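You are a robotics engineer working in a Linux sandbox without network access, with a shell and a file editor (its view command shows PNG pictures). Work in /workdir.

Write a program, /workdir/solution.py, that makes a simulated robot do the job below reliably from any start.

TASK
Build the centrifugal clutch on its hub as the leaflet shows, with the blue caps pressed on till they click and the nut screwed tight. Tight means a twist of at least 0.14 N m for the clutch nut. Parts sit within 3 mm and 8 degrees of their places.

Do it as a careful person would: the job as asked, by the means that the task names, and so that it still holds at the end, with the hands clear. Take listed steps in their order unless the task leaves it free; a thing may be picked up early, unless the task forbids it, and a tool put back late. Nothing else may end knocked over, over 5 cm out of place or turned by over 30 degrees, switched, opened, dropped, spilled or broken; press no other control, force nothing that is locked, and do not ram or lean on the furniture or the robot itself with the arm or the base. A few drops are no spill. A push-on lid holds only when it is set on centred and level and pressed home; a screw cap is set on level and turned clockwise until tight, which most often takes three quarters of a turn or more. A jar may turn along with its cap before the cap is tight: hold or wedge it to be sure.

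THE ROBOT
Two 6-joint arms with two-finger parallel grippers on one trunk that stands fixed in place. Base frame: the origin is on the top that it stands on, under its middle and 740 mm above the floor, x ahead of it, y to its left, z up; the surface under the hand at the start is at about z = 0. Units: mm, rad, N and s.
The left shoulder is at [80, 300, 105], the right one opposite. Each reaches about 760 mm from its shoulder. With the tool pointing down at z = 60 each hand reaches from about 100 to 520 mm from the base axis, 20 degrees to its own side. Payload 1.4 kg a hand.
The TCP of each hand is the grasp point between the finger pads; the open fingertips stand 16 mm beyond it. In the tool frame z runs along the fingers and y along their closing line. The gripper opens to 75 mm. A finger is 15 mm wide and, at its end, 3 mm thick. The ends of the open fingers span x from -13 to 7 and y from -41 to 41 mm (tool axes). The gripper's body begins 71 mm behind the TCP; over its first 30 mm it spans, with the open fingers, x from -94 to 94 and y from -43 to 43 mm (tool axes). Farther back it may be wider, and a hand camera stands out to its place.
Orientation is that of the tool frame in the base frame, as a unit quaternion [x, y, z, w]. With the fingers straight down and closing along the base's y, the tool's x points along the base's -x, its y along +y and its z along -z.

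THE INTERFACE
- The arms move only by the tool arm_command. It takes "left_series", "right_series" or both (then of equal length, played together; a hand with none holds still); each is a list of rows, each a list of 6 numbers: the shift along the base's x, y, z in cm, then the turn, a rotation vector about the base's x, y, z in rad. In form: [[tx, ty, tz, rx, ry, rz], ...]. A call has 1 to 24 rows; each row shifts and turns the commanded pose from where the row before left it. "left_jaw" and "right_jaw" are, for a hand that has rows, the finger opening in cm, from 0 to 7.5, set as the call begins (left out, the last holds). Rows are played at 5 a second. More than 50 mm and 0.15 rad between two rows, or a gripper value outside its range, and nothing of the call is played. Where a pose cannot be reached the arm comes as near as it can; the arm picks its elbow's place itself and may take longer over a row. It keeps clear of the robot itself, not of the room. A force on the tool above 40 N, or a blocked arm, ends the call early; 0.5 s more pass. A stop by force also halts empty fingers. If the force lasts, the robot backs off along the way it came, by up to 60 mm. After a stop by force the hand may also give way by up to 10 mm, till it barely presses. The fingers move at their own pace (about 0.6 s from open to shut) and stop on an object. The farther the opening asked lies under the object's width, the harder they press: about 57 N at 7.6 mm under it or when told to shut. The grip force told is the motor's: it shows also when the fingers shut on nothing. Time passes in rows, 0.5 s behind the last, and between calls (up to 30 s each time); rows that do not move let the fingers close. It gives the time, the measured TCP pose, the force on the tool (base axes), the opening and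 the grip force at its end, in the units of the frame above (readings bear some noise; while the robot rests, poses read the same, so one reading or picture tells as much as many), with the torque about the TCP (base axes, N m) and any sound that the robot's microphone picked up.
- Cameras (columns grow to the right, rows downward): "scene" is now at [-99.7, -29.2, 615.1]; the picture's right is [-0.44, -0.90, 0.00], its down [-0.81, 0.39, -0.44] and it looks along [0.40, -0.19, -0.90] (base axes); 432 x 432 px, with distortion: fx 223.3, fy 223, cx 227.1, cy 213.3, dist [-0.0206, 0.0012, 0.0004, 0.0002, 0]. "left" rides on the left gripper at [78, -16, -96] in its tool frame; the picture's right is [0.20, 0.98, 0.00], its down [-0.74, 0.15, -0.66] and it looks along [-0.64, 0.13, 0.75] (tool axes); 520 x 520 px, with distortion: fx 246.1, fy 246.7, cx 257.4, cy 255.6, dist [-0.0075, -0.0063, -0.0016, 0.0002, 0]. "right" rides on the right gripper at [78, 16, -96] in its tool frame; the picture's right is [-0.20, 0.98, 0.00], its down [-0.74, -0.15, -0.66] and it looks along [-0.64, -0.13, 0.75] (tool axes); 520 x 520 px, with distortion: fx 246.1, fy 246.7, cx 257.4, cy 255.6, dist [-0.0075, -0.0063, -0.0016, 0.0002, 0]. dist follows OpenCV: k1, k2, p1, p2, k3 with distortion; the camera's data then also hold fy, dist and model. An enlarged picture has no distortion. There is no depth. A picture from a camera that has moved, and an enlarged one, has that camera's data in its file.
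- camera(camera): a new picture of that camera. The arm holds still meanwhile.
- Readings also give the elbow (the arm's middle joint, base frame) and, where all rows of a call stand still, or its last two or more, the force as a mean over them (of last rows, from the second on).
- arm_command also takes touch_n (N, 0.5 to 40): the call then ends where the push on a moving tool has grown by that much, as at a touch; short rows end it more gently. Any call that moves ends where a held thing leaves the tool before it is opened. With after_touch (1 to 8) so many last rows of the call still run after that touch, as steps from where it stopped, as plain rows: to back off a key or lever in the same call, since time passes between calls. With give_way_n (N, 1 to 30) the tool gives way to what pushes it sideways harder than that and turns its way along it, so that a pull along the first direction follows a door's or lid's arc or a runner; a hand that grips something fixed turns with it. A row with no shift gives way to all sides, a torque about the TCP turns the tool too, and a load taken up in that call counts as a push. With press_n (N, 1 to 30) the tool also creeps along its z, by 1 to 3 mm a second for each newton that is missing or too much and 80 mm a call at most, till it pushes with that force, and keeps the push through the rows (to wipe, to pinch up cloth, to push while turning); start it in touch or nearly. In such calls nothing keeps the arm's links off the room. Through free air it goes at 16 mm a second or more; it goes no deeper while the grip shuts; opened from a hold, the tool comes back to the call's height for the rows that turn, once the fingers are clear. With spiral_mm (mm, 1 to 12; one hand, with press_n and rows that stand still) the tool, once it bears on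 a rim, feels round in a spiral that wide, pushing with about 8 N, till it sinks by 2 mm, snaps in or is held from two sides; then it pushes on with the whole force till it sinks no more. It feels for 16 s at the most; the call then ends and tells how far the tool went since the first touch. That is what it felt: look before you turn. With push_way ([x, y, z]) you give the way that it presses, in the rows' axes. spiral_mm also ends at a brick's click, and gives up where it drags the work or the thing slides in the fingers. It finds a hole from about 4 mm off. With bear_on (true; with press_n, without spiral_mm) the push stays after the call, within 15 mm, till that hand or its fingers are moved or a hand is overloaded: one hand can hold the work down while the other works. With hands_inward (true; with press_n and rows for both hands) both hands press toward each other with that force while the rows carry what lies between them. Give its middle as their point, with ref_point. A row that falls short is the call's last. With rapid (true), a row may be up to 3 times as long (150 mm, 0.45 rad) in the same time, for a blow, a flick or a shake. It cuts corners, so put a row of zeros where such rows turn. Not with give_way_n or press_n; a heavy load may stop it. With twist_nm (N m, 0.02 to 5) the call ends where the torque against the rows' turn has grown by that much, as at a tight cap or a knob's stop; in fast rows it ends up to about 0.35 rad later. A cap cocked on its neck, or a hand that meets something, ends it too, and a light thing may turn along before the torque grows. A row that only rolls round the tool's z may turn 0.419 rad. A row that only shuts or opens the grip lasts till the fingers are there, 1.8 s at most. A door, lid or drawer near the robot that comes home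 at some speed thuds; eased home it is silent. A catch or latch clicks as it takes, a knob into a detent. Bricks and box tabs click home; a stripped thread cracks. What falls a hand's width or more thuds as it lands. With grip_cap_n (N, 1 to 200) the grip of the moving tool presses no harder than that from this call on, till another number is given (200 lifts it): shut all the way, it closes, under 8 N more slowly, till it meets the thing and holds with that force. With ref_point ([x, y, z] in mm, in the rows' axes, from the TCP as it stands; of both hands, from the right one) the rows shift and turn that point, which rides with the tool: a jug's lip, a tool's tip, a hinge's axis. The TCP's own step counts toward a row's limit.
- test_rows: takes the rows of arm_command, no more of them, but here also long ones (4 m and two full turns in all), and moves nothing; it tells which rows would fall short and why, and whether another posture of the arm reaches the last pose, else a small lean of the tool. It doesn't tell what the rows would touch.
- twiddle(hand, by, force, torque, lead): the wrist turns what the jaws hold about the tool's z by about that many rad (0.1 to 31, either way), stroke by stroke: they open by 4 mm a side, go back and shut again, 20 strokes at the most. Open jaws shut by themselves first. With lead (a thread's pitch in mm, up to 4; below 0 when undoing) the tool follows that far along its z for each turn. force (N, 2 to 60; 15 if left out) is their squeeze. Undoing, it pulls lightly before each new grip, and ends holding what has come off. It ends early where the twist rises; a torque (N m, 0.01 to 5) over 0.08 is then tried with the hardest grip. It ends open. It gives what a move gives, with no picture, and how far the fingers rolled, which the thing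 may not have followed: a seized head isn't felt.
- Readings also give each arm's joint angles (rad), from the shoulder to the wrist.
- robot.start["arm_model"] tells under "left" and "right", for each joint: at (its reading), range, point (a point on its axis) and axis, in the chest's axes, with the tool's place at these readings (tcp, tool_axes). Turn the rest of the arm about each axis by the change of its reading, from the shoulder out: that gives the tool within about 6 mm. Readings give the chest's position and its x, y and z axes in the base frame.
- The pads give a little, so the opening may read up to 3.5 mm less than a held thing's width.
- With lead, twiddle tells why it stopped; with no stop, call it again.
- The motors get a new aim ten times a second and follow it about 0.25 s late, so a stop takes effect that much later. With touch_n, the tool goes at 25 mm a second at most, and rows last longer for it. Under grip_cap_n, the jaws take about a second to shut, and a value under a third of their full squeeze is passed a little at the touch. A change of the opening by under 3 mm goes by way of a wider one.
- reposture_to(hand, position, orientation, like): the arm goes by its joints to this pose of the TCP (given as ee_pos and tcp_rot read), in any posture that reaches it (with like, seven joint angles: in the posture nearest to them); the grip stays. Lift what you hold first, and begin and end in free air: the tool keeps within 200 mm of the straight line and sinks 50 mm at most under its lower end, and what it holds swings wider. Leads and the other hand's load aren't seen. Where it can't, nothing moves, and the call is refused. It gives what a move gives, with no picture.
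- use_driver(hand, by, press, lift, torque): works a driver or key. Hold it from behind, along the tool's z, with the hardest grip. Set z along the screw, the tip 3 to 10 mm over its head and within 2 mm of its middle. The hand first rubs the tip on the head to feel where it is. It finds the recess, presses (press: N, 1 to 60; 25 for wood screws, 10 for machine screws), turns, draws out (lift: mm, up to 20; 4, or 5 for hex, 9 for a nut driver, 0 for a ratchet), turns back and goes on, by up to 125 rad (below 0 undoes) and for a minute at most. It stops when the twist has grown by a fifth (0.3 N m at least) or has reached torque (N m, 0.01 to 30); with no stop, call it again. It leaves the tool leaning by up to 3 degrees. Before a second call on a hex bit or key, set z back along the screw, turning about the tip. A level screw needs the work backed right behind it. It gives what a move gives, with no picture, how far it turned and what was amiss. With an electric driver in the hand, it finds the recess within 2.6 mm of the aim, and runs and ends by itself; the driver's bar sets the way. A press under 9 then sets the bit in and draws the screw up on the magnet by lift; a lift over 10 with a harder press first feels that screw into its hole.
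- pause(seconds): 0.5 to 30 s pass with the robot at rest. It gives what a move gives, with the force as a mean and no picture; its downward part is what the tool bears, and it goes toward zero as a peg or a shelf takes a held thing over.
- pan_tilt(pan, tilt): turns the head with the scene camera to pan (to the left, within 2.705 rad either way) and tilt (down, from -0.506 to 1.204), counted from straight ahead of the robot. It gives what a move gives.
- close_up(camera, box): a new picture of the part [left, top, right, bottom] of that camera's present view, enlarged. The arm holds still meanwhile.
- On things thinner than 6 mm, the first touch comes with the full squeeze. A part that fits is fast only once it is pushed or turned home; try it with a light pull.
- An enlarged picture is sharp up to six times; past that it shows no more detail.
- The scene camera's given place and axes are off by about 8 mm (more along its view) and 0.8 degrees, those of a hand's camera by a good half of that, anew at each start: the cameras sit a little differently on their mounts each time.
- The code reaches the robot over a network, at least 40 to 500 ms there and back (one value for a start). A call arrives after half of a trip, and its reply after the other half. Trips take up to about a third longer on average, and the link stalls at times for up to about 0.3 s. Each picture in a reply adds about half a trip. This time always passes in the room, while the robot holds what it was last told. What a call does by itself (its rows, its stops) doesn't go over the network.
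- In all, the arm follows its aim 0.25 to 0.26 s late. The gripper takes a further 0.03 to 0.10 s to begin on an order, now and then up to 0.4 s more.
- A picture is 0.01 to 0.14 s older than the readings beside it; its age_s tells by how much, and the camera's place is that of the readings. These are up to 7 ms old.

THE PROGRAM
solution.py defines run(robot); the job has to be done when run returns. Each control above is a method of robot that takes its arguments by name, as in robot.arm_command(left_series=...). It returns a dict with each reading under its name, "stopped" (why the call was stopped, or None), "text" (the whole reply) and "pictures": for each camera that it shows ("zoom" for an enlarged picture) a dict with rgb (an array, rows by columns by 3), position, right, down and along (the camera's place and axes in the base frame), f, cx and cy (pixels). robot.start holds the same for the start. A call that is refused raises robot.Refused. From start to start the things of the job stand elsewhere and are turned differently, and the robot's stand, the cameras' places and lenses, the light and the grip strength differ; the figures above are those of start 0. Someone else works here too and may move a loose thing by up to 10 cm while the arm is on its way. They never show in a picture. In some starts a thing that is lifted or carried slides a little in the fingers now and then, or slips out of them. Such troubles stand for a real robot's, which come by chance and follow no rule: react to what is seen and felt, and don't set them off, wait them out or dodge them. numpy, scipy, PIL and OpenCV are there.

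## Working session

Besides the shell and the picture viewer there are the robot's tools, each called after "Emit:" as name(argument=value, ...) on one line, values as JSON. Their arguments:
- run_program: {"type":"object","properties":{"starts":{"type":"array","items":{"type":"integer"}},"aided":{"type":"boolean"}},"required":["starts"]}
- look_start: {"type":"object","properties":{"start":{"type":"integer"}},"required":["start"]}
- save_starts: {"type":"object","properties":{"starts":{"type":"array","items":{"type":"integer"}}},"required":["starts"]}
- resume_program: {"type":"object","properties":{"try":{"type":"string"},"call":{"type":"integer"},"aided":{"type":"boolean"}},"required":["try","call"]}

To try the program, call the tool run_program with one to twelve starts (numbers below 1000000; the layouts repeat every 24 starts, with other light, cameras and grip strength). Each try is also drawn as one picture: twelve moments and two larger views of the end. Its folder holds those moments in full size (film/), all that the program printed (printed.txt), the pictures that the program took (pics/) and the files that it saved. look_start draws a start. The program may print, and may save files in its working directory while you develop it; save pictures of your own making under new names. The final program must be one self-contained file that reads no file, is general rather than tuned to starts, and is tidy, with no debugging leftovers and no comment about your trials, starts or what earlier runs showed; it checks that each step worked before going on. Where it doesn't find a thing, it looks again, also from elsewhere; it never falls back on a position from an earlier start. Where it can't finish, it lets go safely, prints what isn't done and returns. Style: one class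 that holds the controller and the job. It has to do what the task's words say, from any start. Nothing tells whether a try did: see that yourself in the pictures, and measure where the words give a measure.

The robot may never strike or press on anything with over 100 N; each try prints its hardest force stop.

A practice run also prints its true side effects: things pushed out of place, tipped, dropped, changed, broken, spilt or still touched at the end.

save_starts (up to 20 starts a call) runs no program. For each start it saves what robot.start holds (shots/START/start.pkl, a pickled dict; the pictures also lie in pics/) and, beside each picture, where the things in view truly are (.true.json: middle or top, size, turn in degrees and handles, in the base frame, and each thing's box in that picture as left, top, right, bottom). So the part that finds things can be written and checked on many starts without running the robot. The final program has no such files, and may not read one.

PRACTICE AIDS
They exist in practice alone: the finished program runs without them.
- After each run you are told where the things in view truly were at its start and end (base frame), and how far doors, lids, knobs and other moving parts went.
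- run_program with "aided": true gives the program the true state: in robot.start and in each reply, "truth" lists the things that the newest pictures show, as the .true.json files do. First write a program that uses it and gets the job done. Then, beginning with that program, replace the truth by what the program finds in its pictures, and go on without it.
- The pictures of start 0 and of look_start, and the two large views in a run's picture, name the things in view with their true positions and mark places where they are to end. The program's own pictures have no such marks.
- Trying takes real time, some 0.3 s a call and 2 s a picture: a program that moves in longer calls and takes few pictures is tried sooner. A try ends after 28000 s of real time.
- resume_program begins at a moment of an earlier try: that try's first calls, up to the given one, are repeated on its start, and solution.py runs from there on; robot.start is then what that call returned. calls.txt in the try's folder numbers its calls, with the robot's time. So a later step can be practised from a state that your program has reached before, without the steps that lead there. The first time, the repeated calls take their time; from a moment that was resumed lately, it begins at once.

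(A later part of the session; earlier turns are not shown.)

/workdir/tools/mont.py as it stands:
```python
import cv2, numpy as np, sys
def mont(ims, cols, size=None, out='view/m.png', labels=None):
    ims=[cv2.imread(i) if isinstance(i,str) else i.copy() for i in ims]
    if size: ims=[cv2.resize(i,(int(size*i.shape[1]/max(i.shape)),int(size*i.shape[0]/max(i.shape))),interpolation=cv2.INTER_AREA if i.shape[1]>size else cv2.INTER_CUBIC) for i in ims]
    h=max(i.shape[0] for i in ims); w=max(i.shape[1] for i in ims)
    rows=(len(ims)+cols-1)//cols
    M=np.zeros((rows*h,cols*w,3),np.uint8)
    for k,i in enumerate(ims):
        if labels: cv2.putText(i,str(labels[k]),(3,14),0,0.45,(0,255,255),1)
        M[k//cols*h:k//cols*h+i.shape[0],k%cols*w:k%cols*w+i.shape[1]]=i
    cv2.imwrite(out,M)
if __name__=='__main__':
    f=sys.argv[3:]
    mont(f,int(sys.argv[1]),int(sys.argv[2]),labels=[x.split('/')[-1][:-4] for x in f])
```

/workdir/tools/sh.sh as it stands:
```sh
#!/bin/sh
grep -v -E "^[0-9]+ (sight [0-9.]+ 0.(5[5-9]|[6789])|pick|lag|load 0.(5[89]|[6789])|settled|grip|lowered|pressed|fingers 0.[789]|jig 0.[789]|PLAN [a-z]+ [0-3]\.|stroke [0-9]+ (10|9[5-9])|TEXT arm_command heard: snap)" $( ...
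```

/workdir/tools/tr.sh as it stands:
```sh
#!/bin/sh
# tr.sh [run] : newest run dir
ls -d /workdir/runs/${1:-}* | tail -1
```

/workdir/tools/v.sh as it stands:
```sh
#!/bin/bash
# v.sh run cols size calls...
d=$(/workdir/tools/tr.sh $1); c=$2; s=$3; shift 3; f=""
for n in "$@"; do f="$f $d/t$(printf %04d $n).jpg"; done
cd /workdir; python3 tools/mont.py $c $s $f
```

```bash
cd /workdir; sed -i 's/|pick|lag|/|pick|lag|/' tools/sh.sh; for s in 96 99 101 102 104 107; do echo "== $s"; tools/sh.sh 046_start$s | cut -c1-330; done
```

```text
== 96
34 SURVEY 17 washer 0.57
60:bush[-0.3 1.0 1.7] 98:bush[-0.6 0.1 1.5] 128:bush[-0.2 0.8 1.1] 154:damper[-0.1 -0.3 1.2] 180:damper[-0.8 -0.2 1.1] 206:damper[-0.3 0.1 1.6] 236:shoe[0.4 1.0 -0.3] 
238 sight 5.3 0.14 0.97 [5.0 14.9 -9.5 -1.8 -0.4 0.3]
238 TROUBLE the shoe is not where it was seen
262 SURVEY 10 washer 0.66
289:shoe[-0.9 -0.8 -0.4] 
289 PLAN shoe 8.35 8.21
302 SETDOWN 0.59 0.53 [0.3 -0.0 -1.0] [1.1 1.7 2.5]
334:shoe[0.4 -0.7 -0.2] 362:plate[0.4 -0.2 0.6] 388:cap[0.2 0.0 2.0] 423:cap[-0.2 -0.5 1.3] 
436 PLAN cap 9.02 8.44
449 SETDOWN 0.36 0.89 [0.4 -0.0 -0.9] [-0.3 0.0 1.8]
482:cap[0.1 -0.4 1.9] 520:bearing[-0.0 -0.4 0.1] 
530 load 0.57 0.95 [-0.1 0.1 0.1 0.2 0.1 0.1]
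533 load 0.55 0.95 [0.2 -0.1 0.0 -0.1 -0.2 -0.1]
548:drum[-0.9 -0.4 -1.1] 
548 PLAN washer 5.80 5.60
562 SETDOWN 0.73 2.99 [-0.0 0.1 -1.0] [0.2 -2.2 3.5]
593 sight 0.6 0.19 0.35 [2.4 1.7 -0.1 -0.2 0.0 -0.0]
593:washer[0.1 -0.3 2.3] 
615 pulled 101.82 [-8.4 -3.4 -8.9]
620:nut[0.5 -0.1 9.3] 
690 TEXT arm_command stopped in row 8 (right hand): the torque grew by the amount asked; the commanded pose is now the measured one
691 stroke 8 94.28 18.10 0.12 0.40 [2.6 0.6 1.5]
696 TEXT arm_command stopped in row 3 (right hand): the torque grew by the amount asked; the commanded pose is now the measured one
697 stroke 3 93.52 18.20 0.12 0.49 [0.8 -1.6 0.6]
701 UNDONE []
704 END t=1232 00:12:30 {'close_up': 242, 'arm_command': 880, 'pan_tilt': 1, 'camera': 6}
== 99
14 jig 0.52 1.00 [0.0 0.0 0.0 0.0 0.0 0.0]
36 SURVEY 17 damper 0.64 bearing 0.64T drum 0.63 shoe 0.62 cap 0.61 damper 0.60 shoe 0.55 cap 0.54 plate 0.54 damper 0.43T ~bearing 0.51T
63:bush[-0.4 0.4 1.0] 87:bush[-0.2 0.6 1.2] 115:bush[0.1 0.1 1.3] 
115 PLAN damper inf inf
115 TROUBLE no hand can take a damper
141 SURVEY 14 bearing 0.64T drum 0.63 cap 0.61 shoe 0.61 damper 0.59 shoe 0.56 cap 0.55 plate 0.53 damper 0.49 damper 0.45T ~bearing 0.51T
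149 close damper 0.87 0 -> 0.84 0 0.84 1.00 1.00 0.00
149 SURVEY 14 damper 0.87h bearing 0.64T drum 0.63 cap 0.61 shoe 0.61 shoe 0.56 cap 0.55 plate 0.53 damper 0.49 damper 0.45T ~bearing 0.51T
172:damper[-0.4 -0.2 0.9] 
180 close damper 0.89 0 -> 0.82 0 0.82 0.90 1.00 0.00
181 close damper 0.85 0 -> 0.85 0 0.85 1.00 1.00 0.00
181 SURVEY 13 damper 0.89h damper 0.85h bearing 0.64T drum 0.63 cap 0.61 shoe 0.61 shoe 0.56 cap 0.55 plate 0.53 ~bearing 0.51T
205:damper[-0.1 0.4 0.5] 
205 PLAN damper 6.43 6.26
215 SETDOWN 0.75 2.15 [0.4 -0.0 -0.9] [0.5 -0.1 3.1]
244:damper[-0.6 0.1 1.2] 269:shoe[-0.2 0.4 -0.0] 294:shoe[0.8 -0.7 -0.0] 
302 close shoe 0.93 0 -> 0.91 0 0.91 1.00 1.00 0.00
302 SURVEY 9 shoe 0.93h bearing 0.64T drum 0.63 cap 0.61 cap 0.55 plate 0.53 ~bearing 0.51T
329:shoe[-0.3 0.8 -0.0] 
340 close plate 0.85 0 -> 0.85 0 0.86 1.00 1.00 0.14
340 SURVEY 8 plate 0.85h bearing 0.64T drum 0.63 cap 0.61 cap 0.55 ~bearing 0.51T
366:plate[-0.0 -0.6 0.6] 394:cap[0.0 0.2 2.1] 423:cap[-0.1 0.3 2.3] 
437 close cap 0.79 0 -> 0.95 0 0.95 1.00 1.00 0.00
437 SURVEY 5 cap 0.95h bearing 0.64T drum 0.63 ~bearing 0.51T
459:cap[0.1 0.4 1.8] 
475 close bearing 0.92 0 -> 0.94 0 0.94 1.00 1.00 0.00
475 SURVEY 4 bearing 0.94h drum 0.63 ~bearing 0.51T
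499:bearing[-0.1 -0.2 1.0] 
512 LAG [39.6 -32.3 -5.4 4.8 7.2 1.9]
513 TROUBLE the right arm is held back
515 SETDOWN 0.90 -2.41 [-0.5 0.0 -0.9] [-0.5 -1.0 6.2]
541 SURVEY 3 drum 0.51
548 close drum 0.84 0 -> 0.82 0 0.82 1.00 1.00 0.00
548 SURVEY 3 drum 0.84h
574:drum[-0.1 0.5 -0.3] 
598 sight 0.6 0.17 0.35 [3.9 2.5 -0.2 -0.1 -0.3 0.0]
598:washer[-0.2 -0.4 2.4] 
620 pulled 101.11 [-1.7 1.4 -6.5]
625:nut[0.4 -0.1 9.5] 
689 stroke 9 94.65 18.20 0.07 0.07 [2.0 -0.8 -0.7]
695 TEXT arm_command stopped in row 7 (left hand): the torque grew by the amount asked; the commanded pose is now the measured one
696 stroke 9 93.90 18.20 0.07 0.36 [0.4 -1.7 0.0]
701 TEXT arm_command stopped in row 3 (left hand): the torque grew by the amount asked; the commanded pose is now the measured one
702 stroke 3 93.22 18.20 0.07 0.41 [-2.4 0.9 0.6]
706 UNDONE []
709 END t=1417 00:15:34 {'close_up': 282, 'arm_command': 792, 'pan_tilt': 1, 'camera': 26}
== 101
28 SURVEY 17 
53:bush[0.0 0.3 1.2] 80:bush[-0.6 0.4 1.4] 104:bush[-0.7 0.9 1.8] 133:damper[-0.4 -0.1 1.3] 160:damper[0.0 0.5 0.7] 185:damper[-0.6 0.2 1.1] 209:shoe[-0.8 0.0 0.1] 232:shoe[0.0 0.7 -0.0] 
259 TEXT arm_command stopped in row 1 (left hand): the force on the tool passed its limit at 46 N (the readings are from after the stop); the commanded pose is now the measured one
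259 TROUBLE the left arm was stopped: stopped in row 1 (left hand): the force on the tool passed its limit at 46 N (the readings are from after the stop); the commanded pose is now the measured one
266:shoe[0.4 1.2 -0.0] 293:plate[-0.2 0.3 0.5] 322:cap[-0.2 0.2 2.0] 353:cap[0.4 -0.3 1.7] 388:cap[0.2 -0.0 2.1] 423:bearing[0.2 0.3 1.0] 454:drum[-0.7 -1.3 -0.7] 
479 sight 0.6 0.19 0.34 [3.7 0.3 1.7 -0.1 -0.2 0.0]
479:washer[0.2 0.6 2.2] 
479 PLAN nut inf 2.44
490 SETDOWN 0.16 1.01 [-0.0 0.0 -1.0] [1.5 -1.1 5.0]
519 pulled 101.37 [-5.0 -3.3 -5.6]
524:nut[0.2 -0.2 9.4] 
594 TEXT arm_command stopped in row 8 (right hand): the torque grew by the amount asked; the commanded pose is now the measured one
595 stroke 8 94.17 18.20 0.05 0.47 [-1.6 -3.5 0.2]
599 UNDONE []
602 END t=946 00:07:18 {'close_up': 166, 'arm_command': 693, 'pan_tilt': 1, 'camera': 5}
== 102
27 SURVEY 17 drum 0.55
57:bush[-0.3 -0.3 1.4] 86:bush[-0.3 0.5 1.0] 111:bush[0.1 0.3 1.1] 134:damper[-0.2 -0.3 0.8] 157:damper[-0.6 -0.2 1.0] 
165 load 0.51 0.55 [-0.2 0.2 2.3 0.5 -0.5 0.0]
178:damper[-0.1 0.0 0.9] 207:shoe[0.1 0.9 -0.2] 240:shoe[-0.4 -0.2 -0.3] 
240 PLAN shoe 4.29 4.29
263:shoe[0.7 -0.2 -0.2] 288:plate[0.3 0.4 0.5] 318:cap[-0.2 -0.2 2.1] 351:cap[-0.4 0.0 2.0] 388:cap[0.0 -0.1 1.8] 
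397 PLAN bearing 5.03 5.03
419 TROUBLE the right arm cannot hold the bearing level over its seat
422 SETDOWN 0.93 1.07 [-0.2 0.0 -1.0] [1.6 2.0 4.2]
428 sight 2.5 0.21 0.49 [2.8 1.8 -7.2 -1.1 0.4 0.0]
444 SURVEY 4 drum 0.56
467:bearing[0.3 -0.3 1.4] 
476 close drum 0.77 0 -> 0.73 0 0.73 0.99 0.99 0.00
476 SURVEY 3 drum 0.77h
487 load 0.56 0.95 [-0.0 0.2 0.3 0.3 0.3 -0.2]
490 load 0.57 0.95 [0.2 -0.1 0.0 -0.1 -0.2 -0.0]
505:drum[-1.0 0.0 -0.9] 
530 sight 0.6 0.12 0.36 [2.6 -2.2 1.3 0.1 -0.8 0.0]
530:washer[-0.5 -0.8 2.2] 
557 pulled 101.56 [-3.9 -1.1 -6.2]
562:nut[0.3 -0.1 9.4] 
632 TEXT arm_command stopped in row 7 (right hand): the torque grew by the amount asked; the commanded pose is now the measured one
633 stroke 9 94.32 18.20 0.08 0.23 [0.9 1.2 -0.1]
638 TEXT arm_command stopped in row 2 (right hand): the torque grew by the amount asked; the commanded pose is now the measured one
639 stroke 3 93.68 18.20 0.08 0.40 [-0.7 -1.0 0.1]
643 UNDONE []
646 END t=972 00:08:05 {'close_up': 177, 'arm_command': 690, 'pan_tilt': 1, 'camera': 5}
== 104
28 SURVEY 17 
54:bush[-0.9 -0.2 1.5] 75:bush[-0.5 -0.7 1.4] 99:bush[-0.8 -0.4 1.6] 128:damper[0.3 0.4 0.5] 152:damper[-0.0 0.3 0.4] 
152 PLAN damper 4.36 4.26
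166 SETDOWN 0.50 -0.89 [-0.4 -0.0 -0.9] [1.1 -0.8 4.9]
192:damper[-0.1 -0.4 0.8] 214:shoe[-0.6 0.4 -0.5] 239:shoe[-0.3 0.6 -0.2] 
239 PLAN shoe inf 5.49
252 SETDOWN 0.08 1.29 [0.0 0.0 -1.0] [0.7 2.4 4.3]
278:shoe[1.0 -0.3 -0.1] 302:plate[-0.3 0.2 0.9] 329:cap[-0.2 -0.0 1.8] 363:cap[-0.1 -0.2 1.9] 398:cap[0.4 0.1 2.3] 
406 PLAN bearing 4.08 4.08
430:bearing[-0.0 0.4 0.7] 455:drum[-1.1 -0.8 -1.0] 
480 sight 0.6 0.20 0.37 [0.9 0.3 -0.3 -0.3 -0.0 0.0]
480:washer[-0.3 -0.6 1.9] 
480 PLAN nut inf 2.36
491 SETDOWN 0.26 -0.07 [0.0 -0.0 -1.0] [-0.1 -1.7 3.5]
518 pulled 101.99 [-2.5 -1.7 -6.4]
523:nut[0.3 0.0 9.4] 
593 TEXT arm_command stopped in row 7 (right hand): the torque grew by the amount asked; the commanded pose is now the measured one
594 stroke 9 94.17 18.20 0.11 0.35 [1.8 2.3 1.9]
599 TEXT arm_command stopped in row 3 (right hand): the torque grew by the amount asked; the commanded pose is now the measured one
600 stroke 3 93.61 18.20 0.11 0.39 [2.0 -0.7 0.6]
605 TEXT arm_command stopped in row 2 (right hand): the torque grew by the amount asked; the commanded pose is now the measured one
606 stroke 4 92.97 18.20 0.11 0.49 [1.6 0.4 1.5]
611 UNDONE []
614 END t=947 00:07:40 {'close_up': 167, 'arm_command': 689, 'pan_tilt': 1, 'camera': 4}
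== 107
25 SURVEY 17 bush 0.72T drum 0.57
53:bush[-0.5 -0.0 1.2] 78:bush[-0.2 0.2 1.1] 
86 close bush 0.80 90 -> 0.65 90 0.65 0.82 1.00 0.00
86 SURVEY 15 bush 0.80Th drum 0.57
86 PLAN bush inf 3.98
100 SETDOWN 160.24 3.68 [0.6 0.0 -0.8] [-0.5 1.1 3.4]
115 close bush 0.62 0 -> 0.86 0 0.86 1.00 1.00 0.00
116 close bush 0.41 90 ->
116 SURVEY 15 bush 0.86h drum 0.57
138:bush[0.1 0.8 1.4] 163:damper[-0.1 0.7 1.0] 186:damper[-0.1 0.2 0.7] 
194 TROUBLE the fingers do not get round the damper
211 SURVEY 12 drum 0.57
243:damper[0.1 -0.2 0.8] 271:shoe[0.1 0.7 -0.2] 297:shoe[-1.0 -0.3 -0.1] 326:shoe[0.4 -0.4 0.3] 356:plate[-0.3 -0.0 0.5] 381:cap[-0.2 0.0 2.0] 412:cap[-0.1 -0.1 1.9] 442:cap[-0.2 0.2 1.6] 477:bearing[-0.3 -0.3 0.4] 
486 close drum 0.76 0 -> 0.73 0 0.73 1.00 1.00 0.00
486 SURVEY 3 drum 0.76h
488 sight 5.4 0.12 0.96 [-5.3 -8.2 27.2 1.2 1.7 -8.9]
488 TROUBLE the drum is not where it was seen
505 SURVEY 3 drum 0.58
511 close drum 0.70 0 -> 0.64 0 0.64 1.00 1.00 0.00
511 SURVEY 3 drum 0.70h
524 load 0.56 0.95 [0.1 -0.1 -0.1 0.0 -0.1 -0.3]
527 load 0.54 0.94 [0.2 -0.1 0.5 -0.4 -0.7 -0.2]
530 load 0.55 0.94 [0.0 0.0 -0.0 0.1 -0.0 0.5]
545:drum[-0.0 -0.4 -1.0] 
572 sight 0.6 0.21 0.35 [2.1 -3.2 -0.0 -0.6 0.3 0.0]
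572:washer[0.0 -0.5 2.2] 
592 pulled 102.21 [3.6 -1.3 -1.8]
597:nut[-0.1 -0.1 9.8] 
661 stroke 9 94.49 18.20 0.07 0.07 [2.0 -2.5 2.2]
667 TEXT arm_command stopped in row 7 (left hand): the torque grew by the amount asked; the commanded pose is now the measured one
668 stroke 9 93.40 18.20 0.07 0.31 [0.6 -1.5 1.6]
673 TEXT arm_command stopped in row 3 (left hand): the torque grew by the amount asked; the commanded pose is now the measured one
674 stroke 3 93.03 18.20 0.07 0.43 [-2.3 -0.2 -2.0]
678 UNDONE []
681 END t=1264 00:12:37 {'close_up': 273, 'arm_command': 854, 'pan_tilt': 1, 'camera': 12}
```

```bash
cd /workdir; for s in 105 108; do echo "== $s"; tools/sh.sh 046_start$s | cut -c1-230 | head -90; done
```

```text
== 105
25 SURVEY 17 damper 0.72T
53:bush[-0.4 0.7 1.4] 75:bush[-0.1 0.8 1.8] 103:bush[-0.5 0.6 1.5] 132:damper[-0.1 0.2 0.8] 153:damper[-0.3 0.2 0.5] 
161 close damper 0.69 90 -> 0.69 90 0.75 0.66 1.00 0.15
161 SURVEY 12 damper 0.69Th
161 PLAN damper inf 3.32
173 SETDOWN 165.44 2.32 [-0.6 -0.0 -0.8] [-0.4 0.4 4.0]
187 close damper 0.84 0 -> 0.84 0 0.84 1.00 1.00 0.00
187 SURVEY 12 damper 0.84h
215:damper[-0.3 0.2 1.3] 241:shoe[0.0 0.9 -0.3] 268:shoe[0.6 -0.5 -0.6] 296:shoe[-1.0 -0.2 -0.5] 326:plate[-0.6 0.1 0.7] 356:cap[-0.2 -0.0 2.1] 
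410 TROUBLE the cap does not go on
413 SETDOWN 0.40 1.07 [0.0 -0.0 -1.0] [0.5 -2.2 2.5]
419 sight 2.5 0.23 0.82 [0.7 4.1 -1.2 -0.2 -1.5 0.0]
433 SURVEY 6 cap 0.79T
435 sight 5.2 0.05 1.00 [10.8 8.3 3.8 -0.6 0.5 0.0]
435 TROUBLE the cap is not where it was seen
452 SURVEY 6 cap 0.79T
456 SURVEY 5 cap 0.79T
464 close cap 0.73 180 -> 0.88 180 0.88 1.00 1.00 0.00
464 SURVEY 5 cap 0.88Th
464 PLAN cap inf 6.67
472 TROUBLE the fingers do not get round the cap
489 SURVEY 6 cap 0.88Th
489 PLAN cap inf 5.87
502 SETDOWN 104.52 0.96 [0.6 0.0 -0.8] [0.4 -3.4 3.2]
511 SURVEY 5 cap 0.60T
520 close cap 0.69 90 -> 0.67 90 0.67 0.97 1.00 0.00
520 SURVEY 5 cap 0.69Th
520 PLAN cap inf 3.37
534 SETDOWN 12.90 1.74 [-0.6 0.0 -0.8] [0.4 0.4 2.5]
546 close cap 0.75 0 -> 0.94 0 0.94 1.00 1.00 0.00
546 SURVEY 5 cap 0.94h
570:cap[-0.0 0.0 2.0] 
593 SURVEY 5 cap 0.56
597 SURVEY 4 
603 SURVEY 4 
610 SURVEY 4 
618 SURVEY 4 
625 SURVEY 4 
631 SURVEY 4 
638 SURVEY 4 
646 SURVEY 4 
653 SURVEY 4 
659 SURVEY 4 
665 SURVEY 4 
671 SURVEY 4 
677 SURVEY 4 
685 SURVEY 4 
691 SURVEY 4 
697 SURVEY 4 
705 SURVEY 4 
713 SURVEY 4 
721 SURVEY 4 
729 SURVEY 4 
736 SURVEY 4 
736 TROUBLE no cap is to be seen
753 SURVEY 4 
760 SURVEY 4 
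768 SURVEY 4 
776 SURVEY 4 
783 SURVEY 4 
791 SURVEY 4 
798 SURVEY 4 
806 SURVEY 4 
813 SURVEY 4 
819 SURVEY 4 
826 SURVEY 4 
834 close cap 0.50 90 ->
834 SURVEY 4 
841 SURVEY 4 
848 SURVEY 4 
855 SURVEY 4 
862 SURVEY 4 
869 SURVEY 4 
875 SURVEY 4 
883 SURVEY 4 
889 SURVEY 4 
897 SURVEY 4 
904 SURVEY 4 
910 SURVEY 4 
910 TROUBLE no cap is to be seen
928 SURVEY 4 
934 SURVEY 4 
941 SURVEY 4 
949 SURVEY 4 
954 SURVEY 4 
961 SURVEY 4 
968 SURVEY 4 
975 SURVEY 4 
982 SURVEY 4 
990 SURVEY 4 
== 108
35 SURVEY 17 bush 0.74T
61:bush[-0.2 0.6 1.3] 84:bush[-0.3 0.2 1.7] 
92 close bush 0.68 90 -> 0.69 90 0.75 0.92 1.00 0.27
92 SURVEY 15 bush 0.69Th
92 PLAN bush inf 4.75
94 sight 5.2 0.16 1.00 [17.1 0.5 -3.4 0.3 1.1 0.0]
94 TROUBLE the bush is not where it was seen
119 SURVEY 15 bush 0.61T
127 close bush 0.69 90 -> 0.43 90 0.46 0.96 1.00 0.28
127 SURVEY 15 bush 0.69Th
127 PLAN bush inf 5.69
141 SETDOWN 155.40 2.85 [-0.6 -0.0 -0.8] [1.7 -2.0 2.7]
152 close bush 0.70 0 -> 0.94 0 0.94 1.00 1.00 0.00
152 SURVEY 15 bush 0.94h
178:bush[-0.1 0.8 1.3] 207:damper[0.4 0.1 0.7] 232:damper[-0.2 0.1 1.2] 254:damper[-0.5 0.5 1.0] 282:shoe[-1.0 -0.2 -0.0] 311:shoe[-0.2 1.1 -0.2] 
311 PLAN shoe inf 4.30
326 SETDOWN 0.17 -0.31 [-0.1 0.0 -1.0] [-1.4 -2.7 3.6]
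361:shoe[0.9 -0.8 -0.0] 388:plate[-0.4 0.1 0.7] 414:cap[0.2 -0.2 2.0] 
467 TROUBLE the cap does not go on
470 SETDOWN 0.42 1.42 [0.0 -0.0 -1.0] [-0.2 0.1 1.5]
476 sight 2.5 0.30 0.81 [2.6 2.7 -0.8 -0.2 -0.4 0.0]
498 SURVEY 6 cap 0.78T
524:cap[-0.2 -0.4 1.4] 
539 close cap 0.62 180 -> 0.79 180 0.79 1.00 1.00 0.00
539 SURVEY 5 cap 0.79Th
539 PLAN cap inf 6.68
552 SETDOWN 102.65 2.60 [-0.6 -0.0 -0.8] [1.4 -0.4 2.7]
563 close cap 0.69 90 -> 0.66 90 0.66 1.00 1.00 0.00
563 SURVEY 5 cap 0.69Th
563 PLAN cap inf 5.80
577 SETDOWN 14.12 0.77 [0.6 -0.0 -0.8] [0.2 1.2 3.7]
589 close cap 0.73 0 -> 0.82 0 0.82 1.00 1.00 0.00
589 SURVEY 5 cap 0.82h
613:cap[0.1 -0.3 2.1] 648:bearing[0.1 -0.3 1.1] 
704 TROUBLE the right hand does not find the hub
706 SETDOWN 0.72 -0.52 [-0.5 -0.0 -0.9] [0.1 -0.2 -2.4]
713 sight 2.5 0.26 0.83 [-2.2 -2.3 -4.3 1.1 -1.0 6.2]
735 SURVEY 3 
762:drum[0.1 0.4 -0.5] 
787 sight 0.6 0.15 0.35 [4.4 1.4 -0.2 -0.1 -0.7 -0.0]
787:washer[0.3 0.7 2.2] 
810 pulled 102.25 [-1.7 2.4 -5.4]
815:nut[0.2 -0.5 9.9] 
885 TEXT arm_command stopped in row 8 (left hand): the torque grew by the amount asked; the commanded pose is now the measured one
886 stroke 8 94.35 18.00 0.11 0.31 [-0.1 -2.1 0.3]
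891 TEXT arm_command stopped in row 2 (left hand): the torque grew by the amount asked; the commanded pose is now the measured one
892 stroke 3 93.57 18.00 0.11 0.41 [-1.3 -1.2 0.7]
897 TEXT arm_command stopped in row 3 (left hand): the torque grew by the amount asked; the commanded pose is now the measured one
898 stroke 4 93.21 18.00 0.11 0.53 [0.4 -1.3 1.2]
902 UNDONE []
905 END t=1456 00:15:44 {'close_up': 280, 'arm_command': 959, 'pan_tilt': 1, 'camera': 18}
```

```bash
cd /workdir; cat src/d_survey.py
```

```text
# ---------------------------------------------------------------- finding things on the bench

# How a part may rest: tipped by so many degrees, and the turns in which that is searched for.
UPRIGHT, LYING = (0, [0]), (90, range(0, 180, 12))
ATTITUDES = {
    "drum": [(0, range(0, 30, 10))],
    "plate": [(0, range(0, 120, 10))],
    "shoe": [(0, range(0, 360, 6))],
    "bearing": [UPRIGHT, (90, range(0, 180, 9))],
    "washer": [UPRIGHT, (22, range(0, 360, 45))],
    "nut": [(0, range(0, 60, 12)), LYING],
    "cap": [UPRIGHT, (180, [0]), (90, range(0, 360, 20))],
    "bush": [UPRIGHT, LYING],
    "damper": [UPRIGHT, LYING],
}

# A part's colour against the bench, as ranges of logarithms: lightness, red over blue, and green.
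TINTS = {
    "drum": [(-1.2, -0.1), (-0.55, -0.25), (-0.05, 0.0)],
    "plate": [(-0.4, 0.7), (0.1, 0.5), (0.14, 0.23)],
    "shoe": [(-0.2, 0.6), (-0.42, -0.12), (-0.04, 0.04)],
    "bearing": [(-1.05, 0.4), (-0.38, 0.62), (-0.05, 0.16)],
    "washer": [(-0.2, 0.8), (-0.45, -0.12), (-0.03, 0.04)],
    "nut": [(-0.3, 0.6), (-0.4, -0.08), (-0.02, 0.04)],
    "cap": [(-0.5, 0.4), (-1.6, -1.0), (-0.1, 0.05)],
    "bush": [(-0.7, 0.3), (0.3, 1.0), (-0.15, 0.26)],
    "damper": [(-1.1, -0.5), (-0.5, -0.28), (-0.06, 0.02)],
}
FAINT, LIKELY, SURE, PLAIN = 0.4, 0.47, 0.6, 0.66  # grades of the merit with which a part is seen


def stitch(whole, tiles):
    """One sharp picture from close-ups, each evened out to the colours of the whole view."""
    f, n = np.median([tile.f for tile in tiles]), len(whole.rgb)
    corners = np.vstack([([[0], [n - 1]] - tile.lens[:2, 2]) * f / tile.f for tile in tiles])
    low = np.floor(corners.min(0))
    size = tuple((np.ceil(corners.max(0)) - low).astype(int))
    ramp = np.minimum(np.minimum(np.arange(n), np.arange(n)[::-1]) + 0.1, 20)
    grid = np.dstack(np.meshgrid(np.arange(12, n, 24), np.arange(12, n, 24))) - 0.5
    total = 0
    for tile in tiles:
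        rays = 500 * np.dstack([(grid - tile.lens[:2, 2]) / tile.f, np.ones(grid.shape[:2])])
        gain = np.median((sample(cv2.blur(whole.smooth, (3, 3)), project(whole, rays)) + 1) /
                         (sample(cv2.blur(tile.smooth, (24, 24)), grid) + 1), (0, 1))
        layers = np.dstack([tile.rgb * gain, np.ones((n, n))]) * np.outer(ramp, ramp)[..., None]
        total += cv2.warpAffine(np.float32(layers), np.c_[np.eye(2), -tile.lens[:2, 2] - low * tile.f / f] * f / tile.f, size)
    right, down, along, position = whole.pose[:3].T
    view = make_view(dict(rgb=np.uint8(np.clip(total[..., :3] / np.maximum(total[..., 3:], 1e-6), 0, 255)),
                          f=f, cx=-low[0], cy=-low[1], right=right, down=down, along=along, position=position))
    view.masked = cv2.dilate(np.uint8(total[..., 3] == 0), np.ones((9, 9)))
    return view


def red_middle(view):
    """About where the hub's red base lies, or None. The red on the leaflet is farther off."""
    hue, strength, light = cv2.split(cv2.cvtColor(view.rgb, cv2.COLOR_RGB2HSV))
    rows, columns = np.nonzero(((hue > 168) | (hue < 3)) & (strength > 110) & (light > 60))
    points = on_plane(view, np.c_[columns, rows], BASE[4])[:, :2] if len(rows) else np.zeros((0, 2))
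    points = points[(points[:, 0] > 100) & (points[:, 0] < 480) & (np.abs(points[:, 1]) < 520)]
    if len(points) < 150:
        return None
    centre = points[norm(points - np.median(points, 0)).argmin()]
    for _ in range(4):
        centre = np.array(cv2.minAreaRect(np.float32(points[norm(points - centre) < 115]))[0])
    return np.r_[centre, 0]


def find_jig(view, near):
    """The jig's pose before the camera: first its square base, then which side has the board."""
    guesses = [inv(view.pose) @ shift(*near) @ spin(turn * DEG) for turn in range(0, 90, 3)]
    base = locate(view, slab(*BASE), guesses, 30, 2, [9, 9, 9, 0.02, 0.02, 0.1], [(SPINDLE, guesses[0])])
    return best(fit(view, JIG, base.pose @ spin(k * np.pi / 2), [4, 4, 4, 0.012, 0.012, 0.02], 12) for k in range(4))


def find_leaflet(view, hub):
    """The pose of the leaflet's lower edge. It stands behind the hub."""
    behind = hub @ spin(BASE_YAW) @ shift(205, 0, 0)
    guesses = [inv(view.pose) @ behind @ shift(x, y, 0) @ spin(turn * DEG)
               for x in (-25, 0, 25) for y in range(-90, 91, 30) for turn in (-2, 0, 2)]
    found = locate(view, LEAFLET, guesses, 18, 2, [9, 9, 0.5, 0.003, 0.003, 0.03])
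    return on_bench(view.pose @ found.pose) if found.score > 0.55 else behind


def on_bench(T):
    return shift(*T[:2, 3], 0) @ spin(heading(T[:, 0]))


def floor_at(floors, point):
    return max(floor[2] for floor in floors if gaps(point * [[1, 1, 0]] - Z, [floor])[0] < 0)


def lowest(part):
    return apply(part.pose, KINDS[part.name].form.edges[:, :3])[:, 2].min()


def grounded(view, name, T, floors):
    """The part at pose T, slid along the line of sight till it rests on the highest floor that it meets."""
    part = Record(name=name, pose=T)
    ray = middle(part) - view.pose[:3, 3]
    for height in sorted({floor[2] for floor in floors}, reverse=True):
        part.pose = shift(*ray * (height - lowest(part)) / ray[2]) @ part.pose
        if floor_at(floors, middle(part)) >= height:
            break
    return part


def silhouette(view, part):
    corners = project(view, apply(inv(view.pose) @ part.pose, KINDS[part.name].form.edges[:, :3]))
    return cv2.fillConvexPoly(np.zeros_like(view.masked), cv2.convexHull(np.int32(corners)), 1)


def tint_error(name, colours, bench):
    """How far colours lie outside the range of a kind of part, in units of what light may change.
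    Where metal glares white, its colour tells nothing."""
    mix = np.array([[1 / 3, 1, -0.5], [1 / 3, 0, 1], [1 / 3, -1, -0.5]])
    tint = np.log((colours + 3.0) / (bench + 3.0)) @ mix
    glare = 0 if name in ("drum", "damper", "cap") else np.clip((colours.min(-1) - 170.0) / 60, 0, 0.8)
    return norm((tint - np.clip(tint, *np.transpose(TINTS[name]))) / [0.4, 0.2, 0.08]) * (1 - glare)


def contrast(colours, ground, plain):
    """From 0 to 1, how plainly colours differ from a ground; a mere shadow counts for little."""
    change = np.log((colours + 20.0) / (ground + 20.0))
    return np.clip(norm(change - 0.6 * change.mean(-1, keepdims=True)) / plain - 0.4, 0, 1)


def likely_spots(view, name, bench):
    """The pixels where something of a part's size and colour stands out, the plainest first."""
    sort = KINDS[name]
    scale = 4 * view.pose[2, 3] / view.f / max(sort.radius, sort.span / 2)
    small = cv2.resize(view.rgb, None, fx=scale, fy=scale, interpolation=cv2.INTER_AREA)
    plain = np.minimum(contrast(small, cv2.medianBlur(small, 31), 0.16), contrast(small, bench, 0.16))
    if name == "bearing":  # on the whole it has the bench's colour, but its needles make stripes
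        stripes = contrast(np.float32(view.rgb), cv2.blur(view.smooth, (9, 9)), 0.12)
        plain = np.maximum(plain, 1.5 * cv2.resize(stripes, plain.shape[::-1], interpolation=cv2.INTER_AREA))
    likeness = plain * np.exp(-3 * tint_error(name, small, bench) ** 2)
    blobs = cv2.GaussianBlur(likeness, (0, 0), 2) - 0.8 * cv2.GaussianBlur(likeness, (0, 0), 5)
    for _ in range(400):
        spot = cv2.minMaxLoc(blobs)[3]
        cv2.circle(blobs, spot, 6, -1, -1)
        yield (np.array(spot) + 0.5) / scale


def match_part(view, name, pixel, floors, built, bench):
    """The attitudes and places in which a part may explain the picture round a pixel, with their merits."""
    sort, camera = KINDS[name], inv(view.pose)
    others = [(form, camera @ T) for form, T in built]
    for lean, turns in ATTITUDES[name]:
        tipped = pose(rot(X * lean * DEG)) @ shift(*-sort.middle)
        spot = middle(grounded(view, name, shift(*on_plane(view, pixel, 0)[0]) @ tipped, floors))
        near = crop(view, pixel, (2.2 * sort.span + 4) * view.f / apply(camera, spot)[2])
        guesses = [camera @ shift(*spot) @ spin(turn * DEG) @ tipped for turn in turns]
        give = 0.1 if name == "washer" else 0.01
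        spread = [3, 3, 3, give, 0.2 if lean == 90 else give, 0.2 if len(sort.turns) < ROUND and not lean else 1e-3]
        for T in search(near, sort.form, guesses, sort.span, 1.5 * sort.grain, others, keep=2):
            T = camera @ grounded(view, name, view.pose @ T, floors).pose
            ray = np.r_[unit(inv(T)[:3, 3]), 0, 0, 0]
            found = fit(near, sort.form, T, np.diag(np.square(spread)) - 8 * np.outer(ray, ray),
                        max(3, 3 * sort.grain * view.f / T[2, 3]), others)
            if found.score > 0.35:
                part = grounded(view, name, view.pose @ found.pose, floors)
                inside = silhouette(near, part)
                colour = np.array(cv2.mean(near.rgb, cv2.erode(inside, np.ones((3, 3))))[:3])
                around = cv2.dilate(inside, np.ones((11, 11))) - cv2.dilate(inside, np.ones((5, 5)))
                outlined = cv2.mean(contrast(near.smooth, colour, 0.08), around)[0]
                part.merit = found.score * min(found.shown / 0.7, 1) * min(outlined / 0.9, 1)
                part.merit *= np.exp(-tint_error(name, colour, bench) ** 2)
                note(None, part, found, outlined, tint_error(name, colour, bench), colour, bench)
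                yield part


def find_parts(view, wanted, area, floors, built, bench):
    """What looks like the wanted parts in an area. Large ones come first and cover their place."""
    parts = []
    for name in sorted(wanted, key=lambda name: -KINDS[name].span):
        spots = (pixel for pixel in likely_spots(view, name, bench)
                 if in_picture(view, pixel) and norm(area - on_plane(view, pixel, 0)).min() < 15)
        for pixel in islice(spots, 20 + len(area) // 12):
            for part in apart(match_part(view, name, pixel, floors, built, bench)):
                parts.append(part)
                if part.merit > PLAIN:
                    view.masked |= silhouette(view, part)
            if sum(part.name == name and part.merit > PLAIN for part in parts) >= wanted[name]:
                break
    return apart(parts)


def in_sight(view, points, blocks):
    """Which of these points a view shows with room round them."""
    rays = points + (view.pose[:3, 3] - points) * np.linspace(0, 1, 30)[:, None, None]
    free = (gaps(rays, blocks) > 0.2 * rays[..., 2]) | (rays[..., 2] < 20)
    return in_picture(view, project(view, apply(inv(view.pose), points)), view.f / 30) & free.all(0)


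def apart(parts):
    """The parts by falling merit, without those that would share their place with a better one."""
    kept = []
    for part in sorted(parts, key=lambda part: -part.merit):
        if part.merit > FAINT and not any(overlap(part, other) or overlap(other, part) for other in kept):
            kept.append(part)
    return kept


def overlap(part, other):
    return gaps(middle(part)[None], part_blocks(other))[0] < 2


def work_area(hub, scenery):
    """Points, 20 mm apart, of the free bench round the hub that an arm can reach."""
    points = apply(hub @ spin(BASE_YAW), np.mgrid[-330:290:20, -540:541:20, 0:1].reshape(3, -1).T)
    stretch = np.min([norm(points[:, :2] - foot[:2]) for foot in ARM_FEET.values()], 0)
    return points[(norm(points - hub[:3, 3]) < 540) & (stretch < 600) & (gaps(points, scenery) > 5)]
```

```bash
cd /workdir; awk '$1>=365 && $1<=390' runs/046_start105/trace.txt | cut -c1-160; tools/v.sh 046_start105 3 520 25 433 593 368 370 435; 
```

```text
365 lag [1.2 -0.9 -5.2 -0.7 -0.7 0.2]
366 sight 5.1 0.68 1.00 [-0.2 -0.3 3.9 -0.1 -0.2 -0.0]
368 sight 1.4 0.70 1.00 [-1.3 0.1 -1.3 0.1 0.4 -0.0]
372 pick cap [-1.1 -0.1 -0.3 0.2 0.8 0.1]
373 grip 12.10 32.40
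375 load 0.63 0.55 [1.7 -0.0 -0.1 -0.0 0.3 -0.0]
376 lag [1.4 -0.7 4.1 0.3 0.5 0.1]
377 sight 1.4 0.92 0.51 [-0.3 0.0 -0.6 -0.1 0.1 0.2]
379 load 0.63 0.55 [-0.2 -0.1 -0.3 -0.2 0.2 0.0]
380 sight 0.8 0.83 0.47 [-0.1 -0.1 0.2 0.0 0.1 0.0]
386 settled [-0.9 0.5 0.3 0.1 0.1 0.1]
387 lowered 61.90 66.54 [-3.0 1.6 3.9] 12.10
388 lowered 61.90 66.52 [-0.9 2.1 3.5] 12.10
389 lowered 61.90 66.65 [-1.1 1.6 3.1] 12.10[ WARN:0@0.046] global loadsave.cpp:275 findDecoder imread_('/workdir/runs/046_start105/t0370.jpg'): can't open/read file: check file path/integrity
Traceback (most recent call last):
  File "/workdir/tools/mont.py", line 14, in <module>
    mont(f,int(sys.argv[1]),int(sys.argv[2]),labels=[x.split('/')[-1][:-4] for x in f])
    ~~~~^^^^^^^^^^^^^^^^^^^^^^^^^^^^^^^^^^^^^^^^^^^^^^^^^^^^^^^^^^^^^^^^^^^^^^^^^^^^^^^
  File "/workdir/tools/mont.py", line 4, in mont
    if size: ims=[cv2.resize(i,(int(size*i.shape[1]/max(i.shape)),int(size*i.shape[0]/max(i.shape))),interpolation=cv2.INTER_AREA if i.shape[1]>size else cv2.INTER_CUBIC) for i in ims]
                                         ^^^^^^^
AttributeError: 'NoneType' object has no attribute 'shape'
```

```bash
cd /workdir; tools/v.sh 046_start105 2 700 25 593 366 368
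```

```text
(no output)
```

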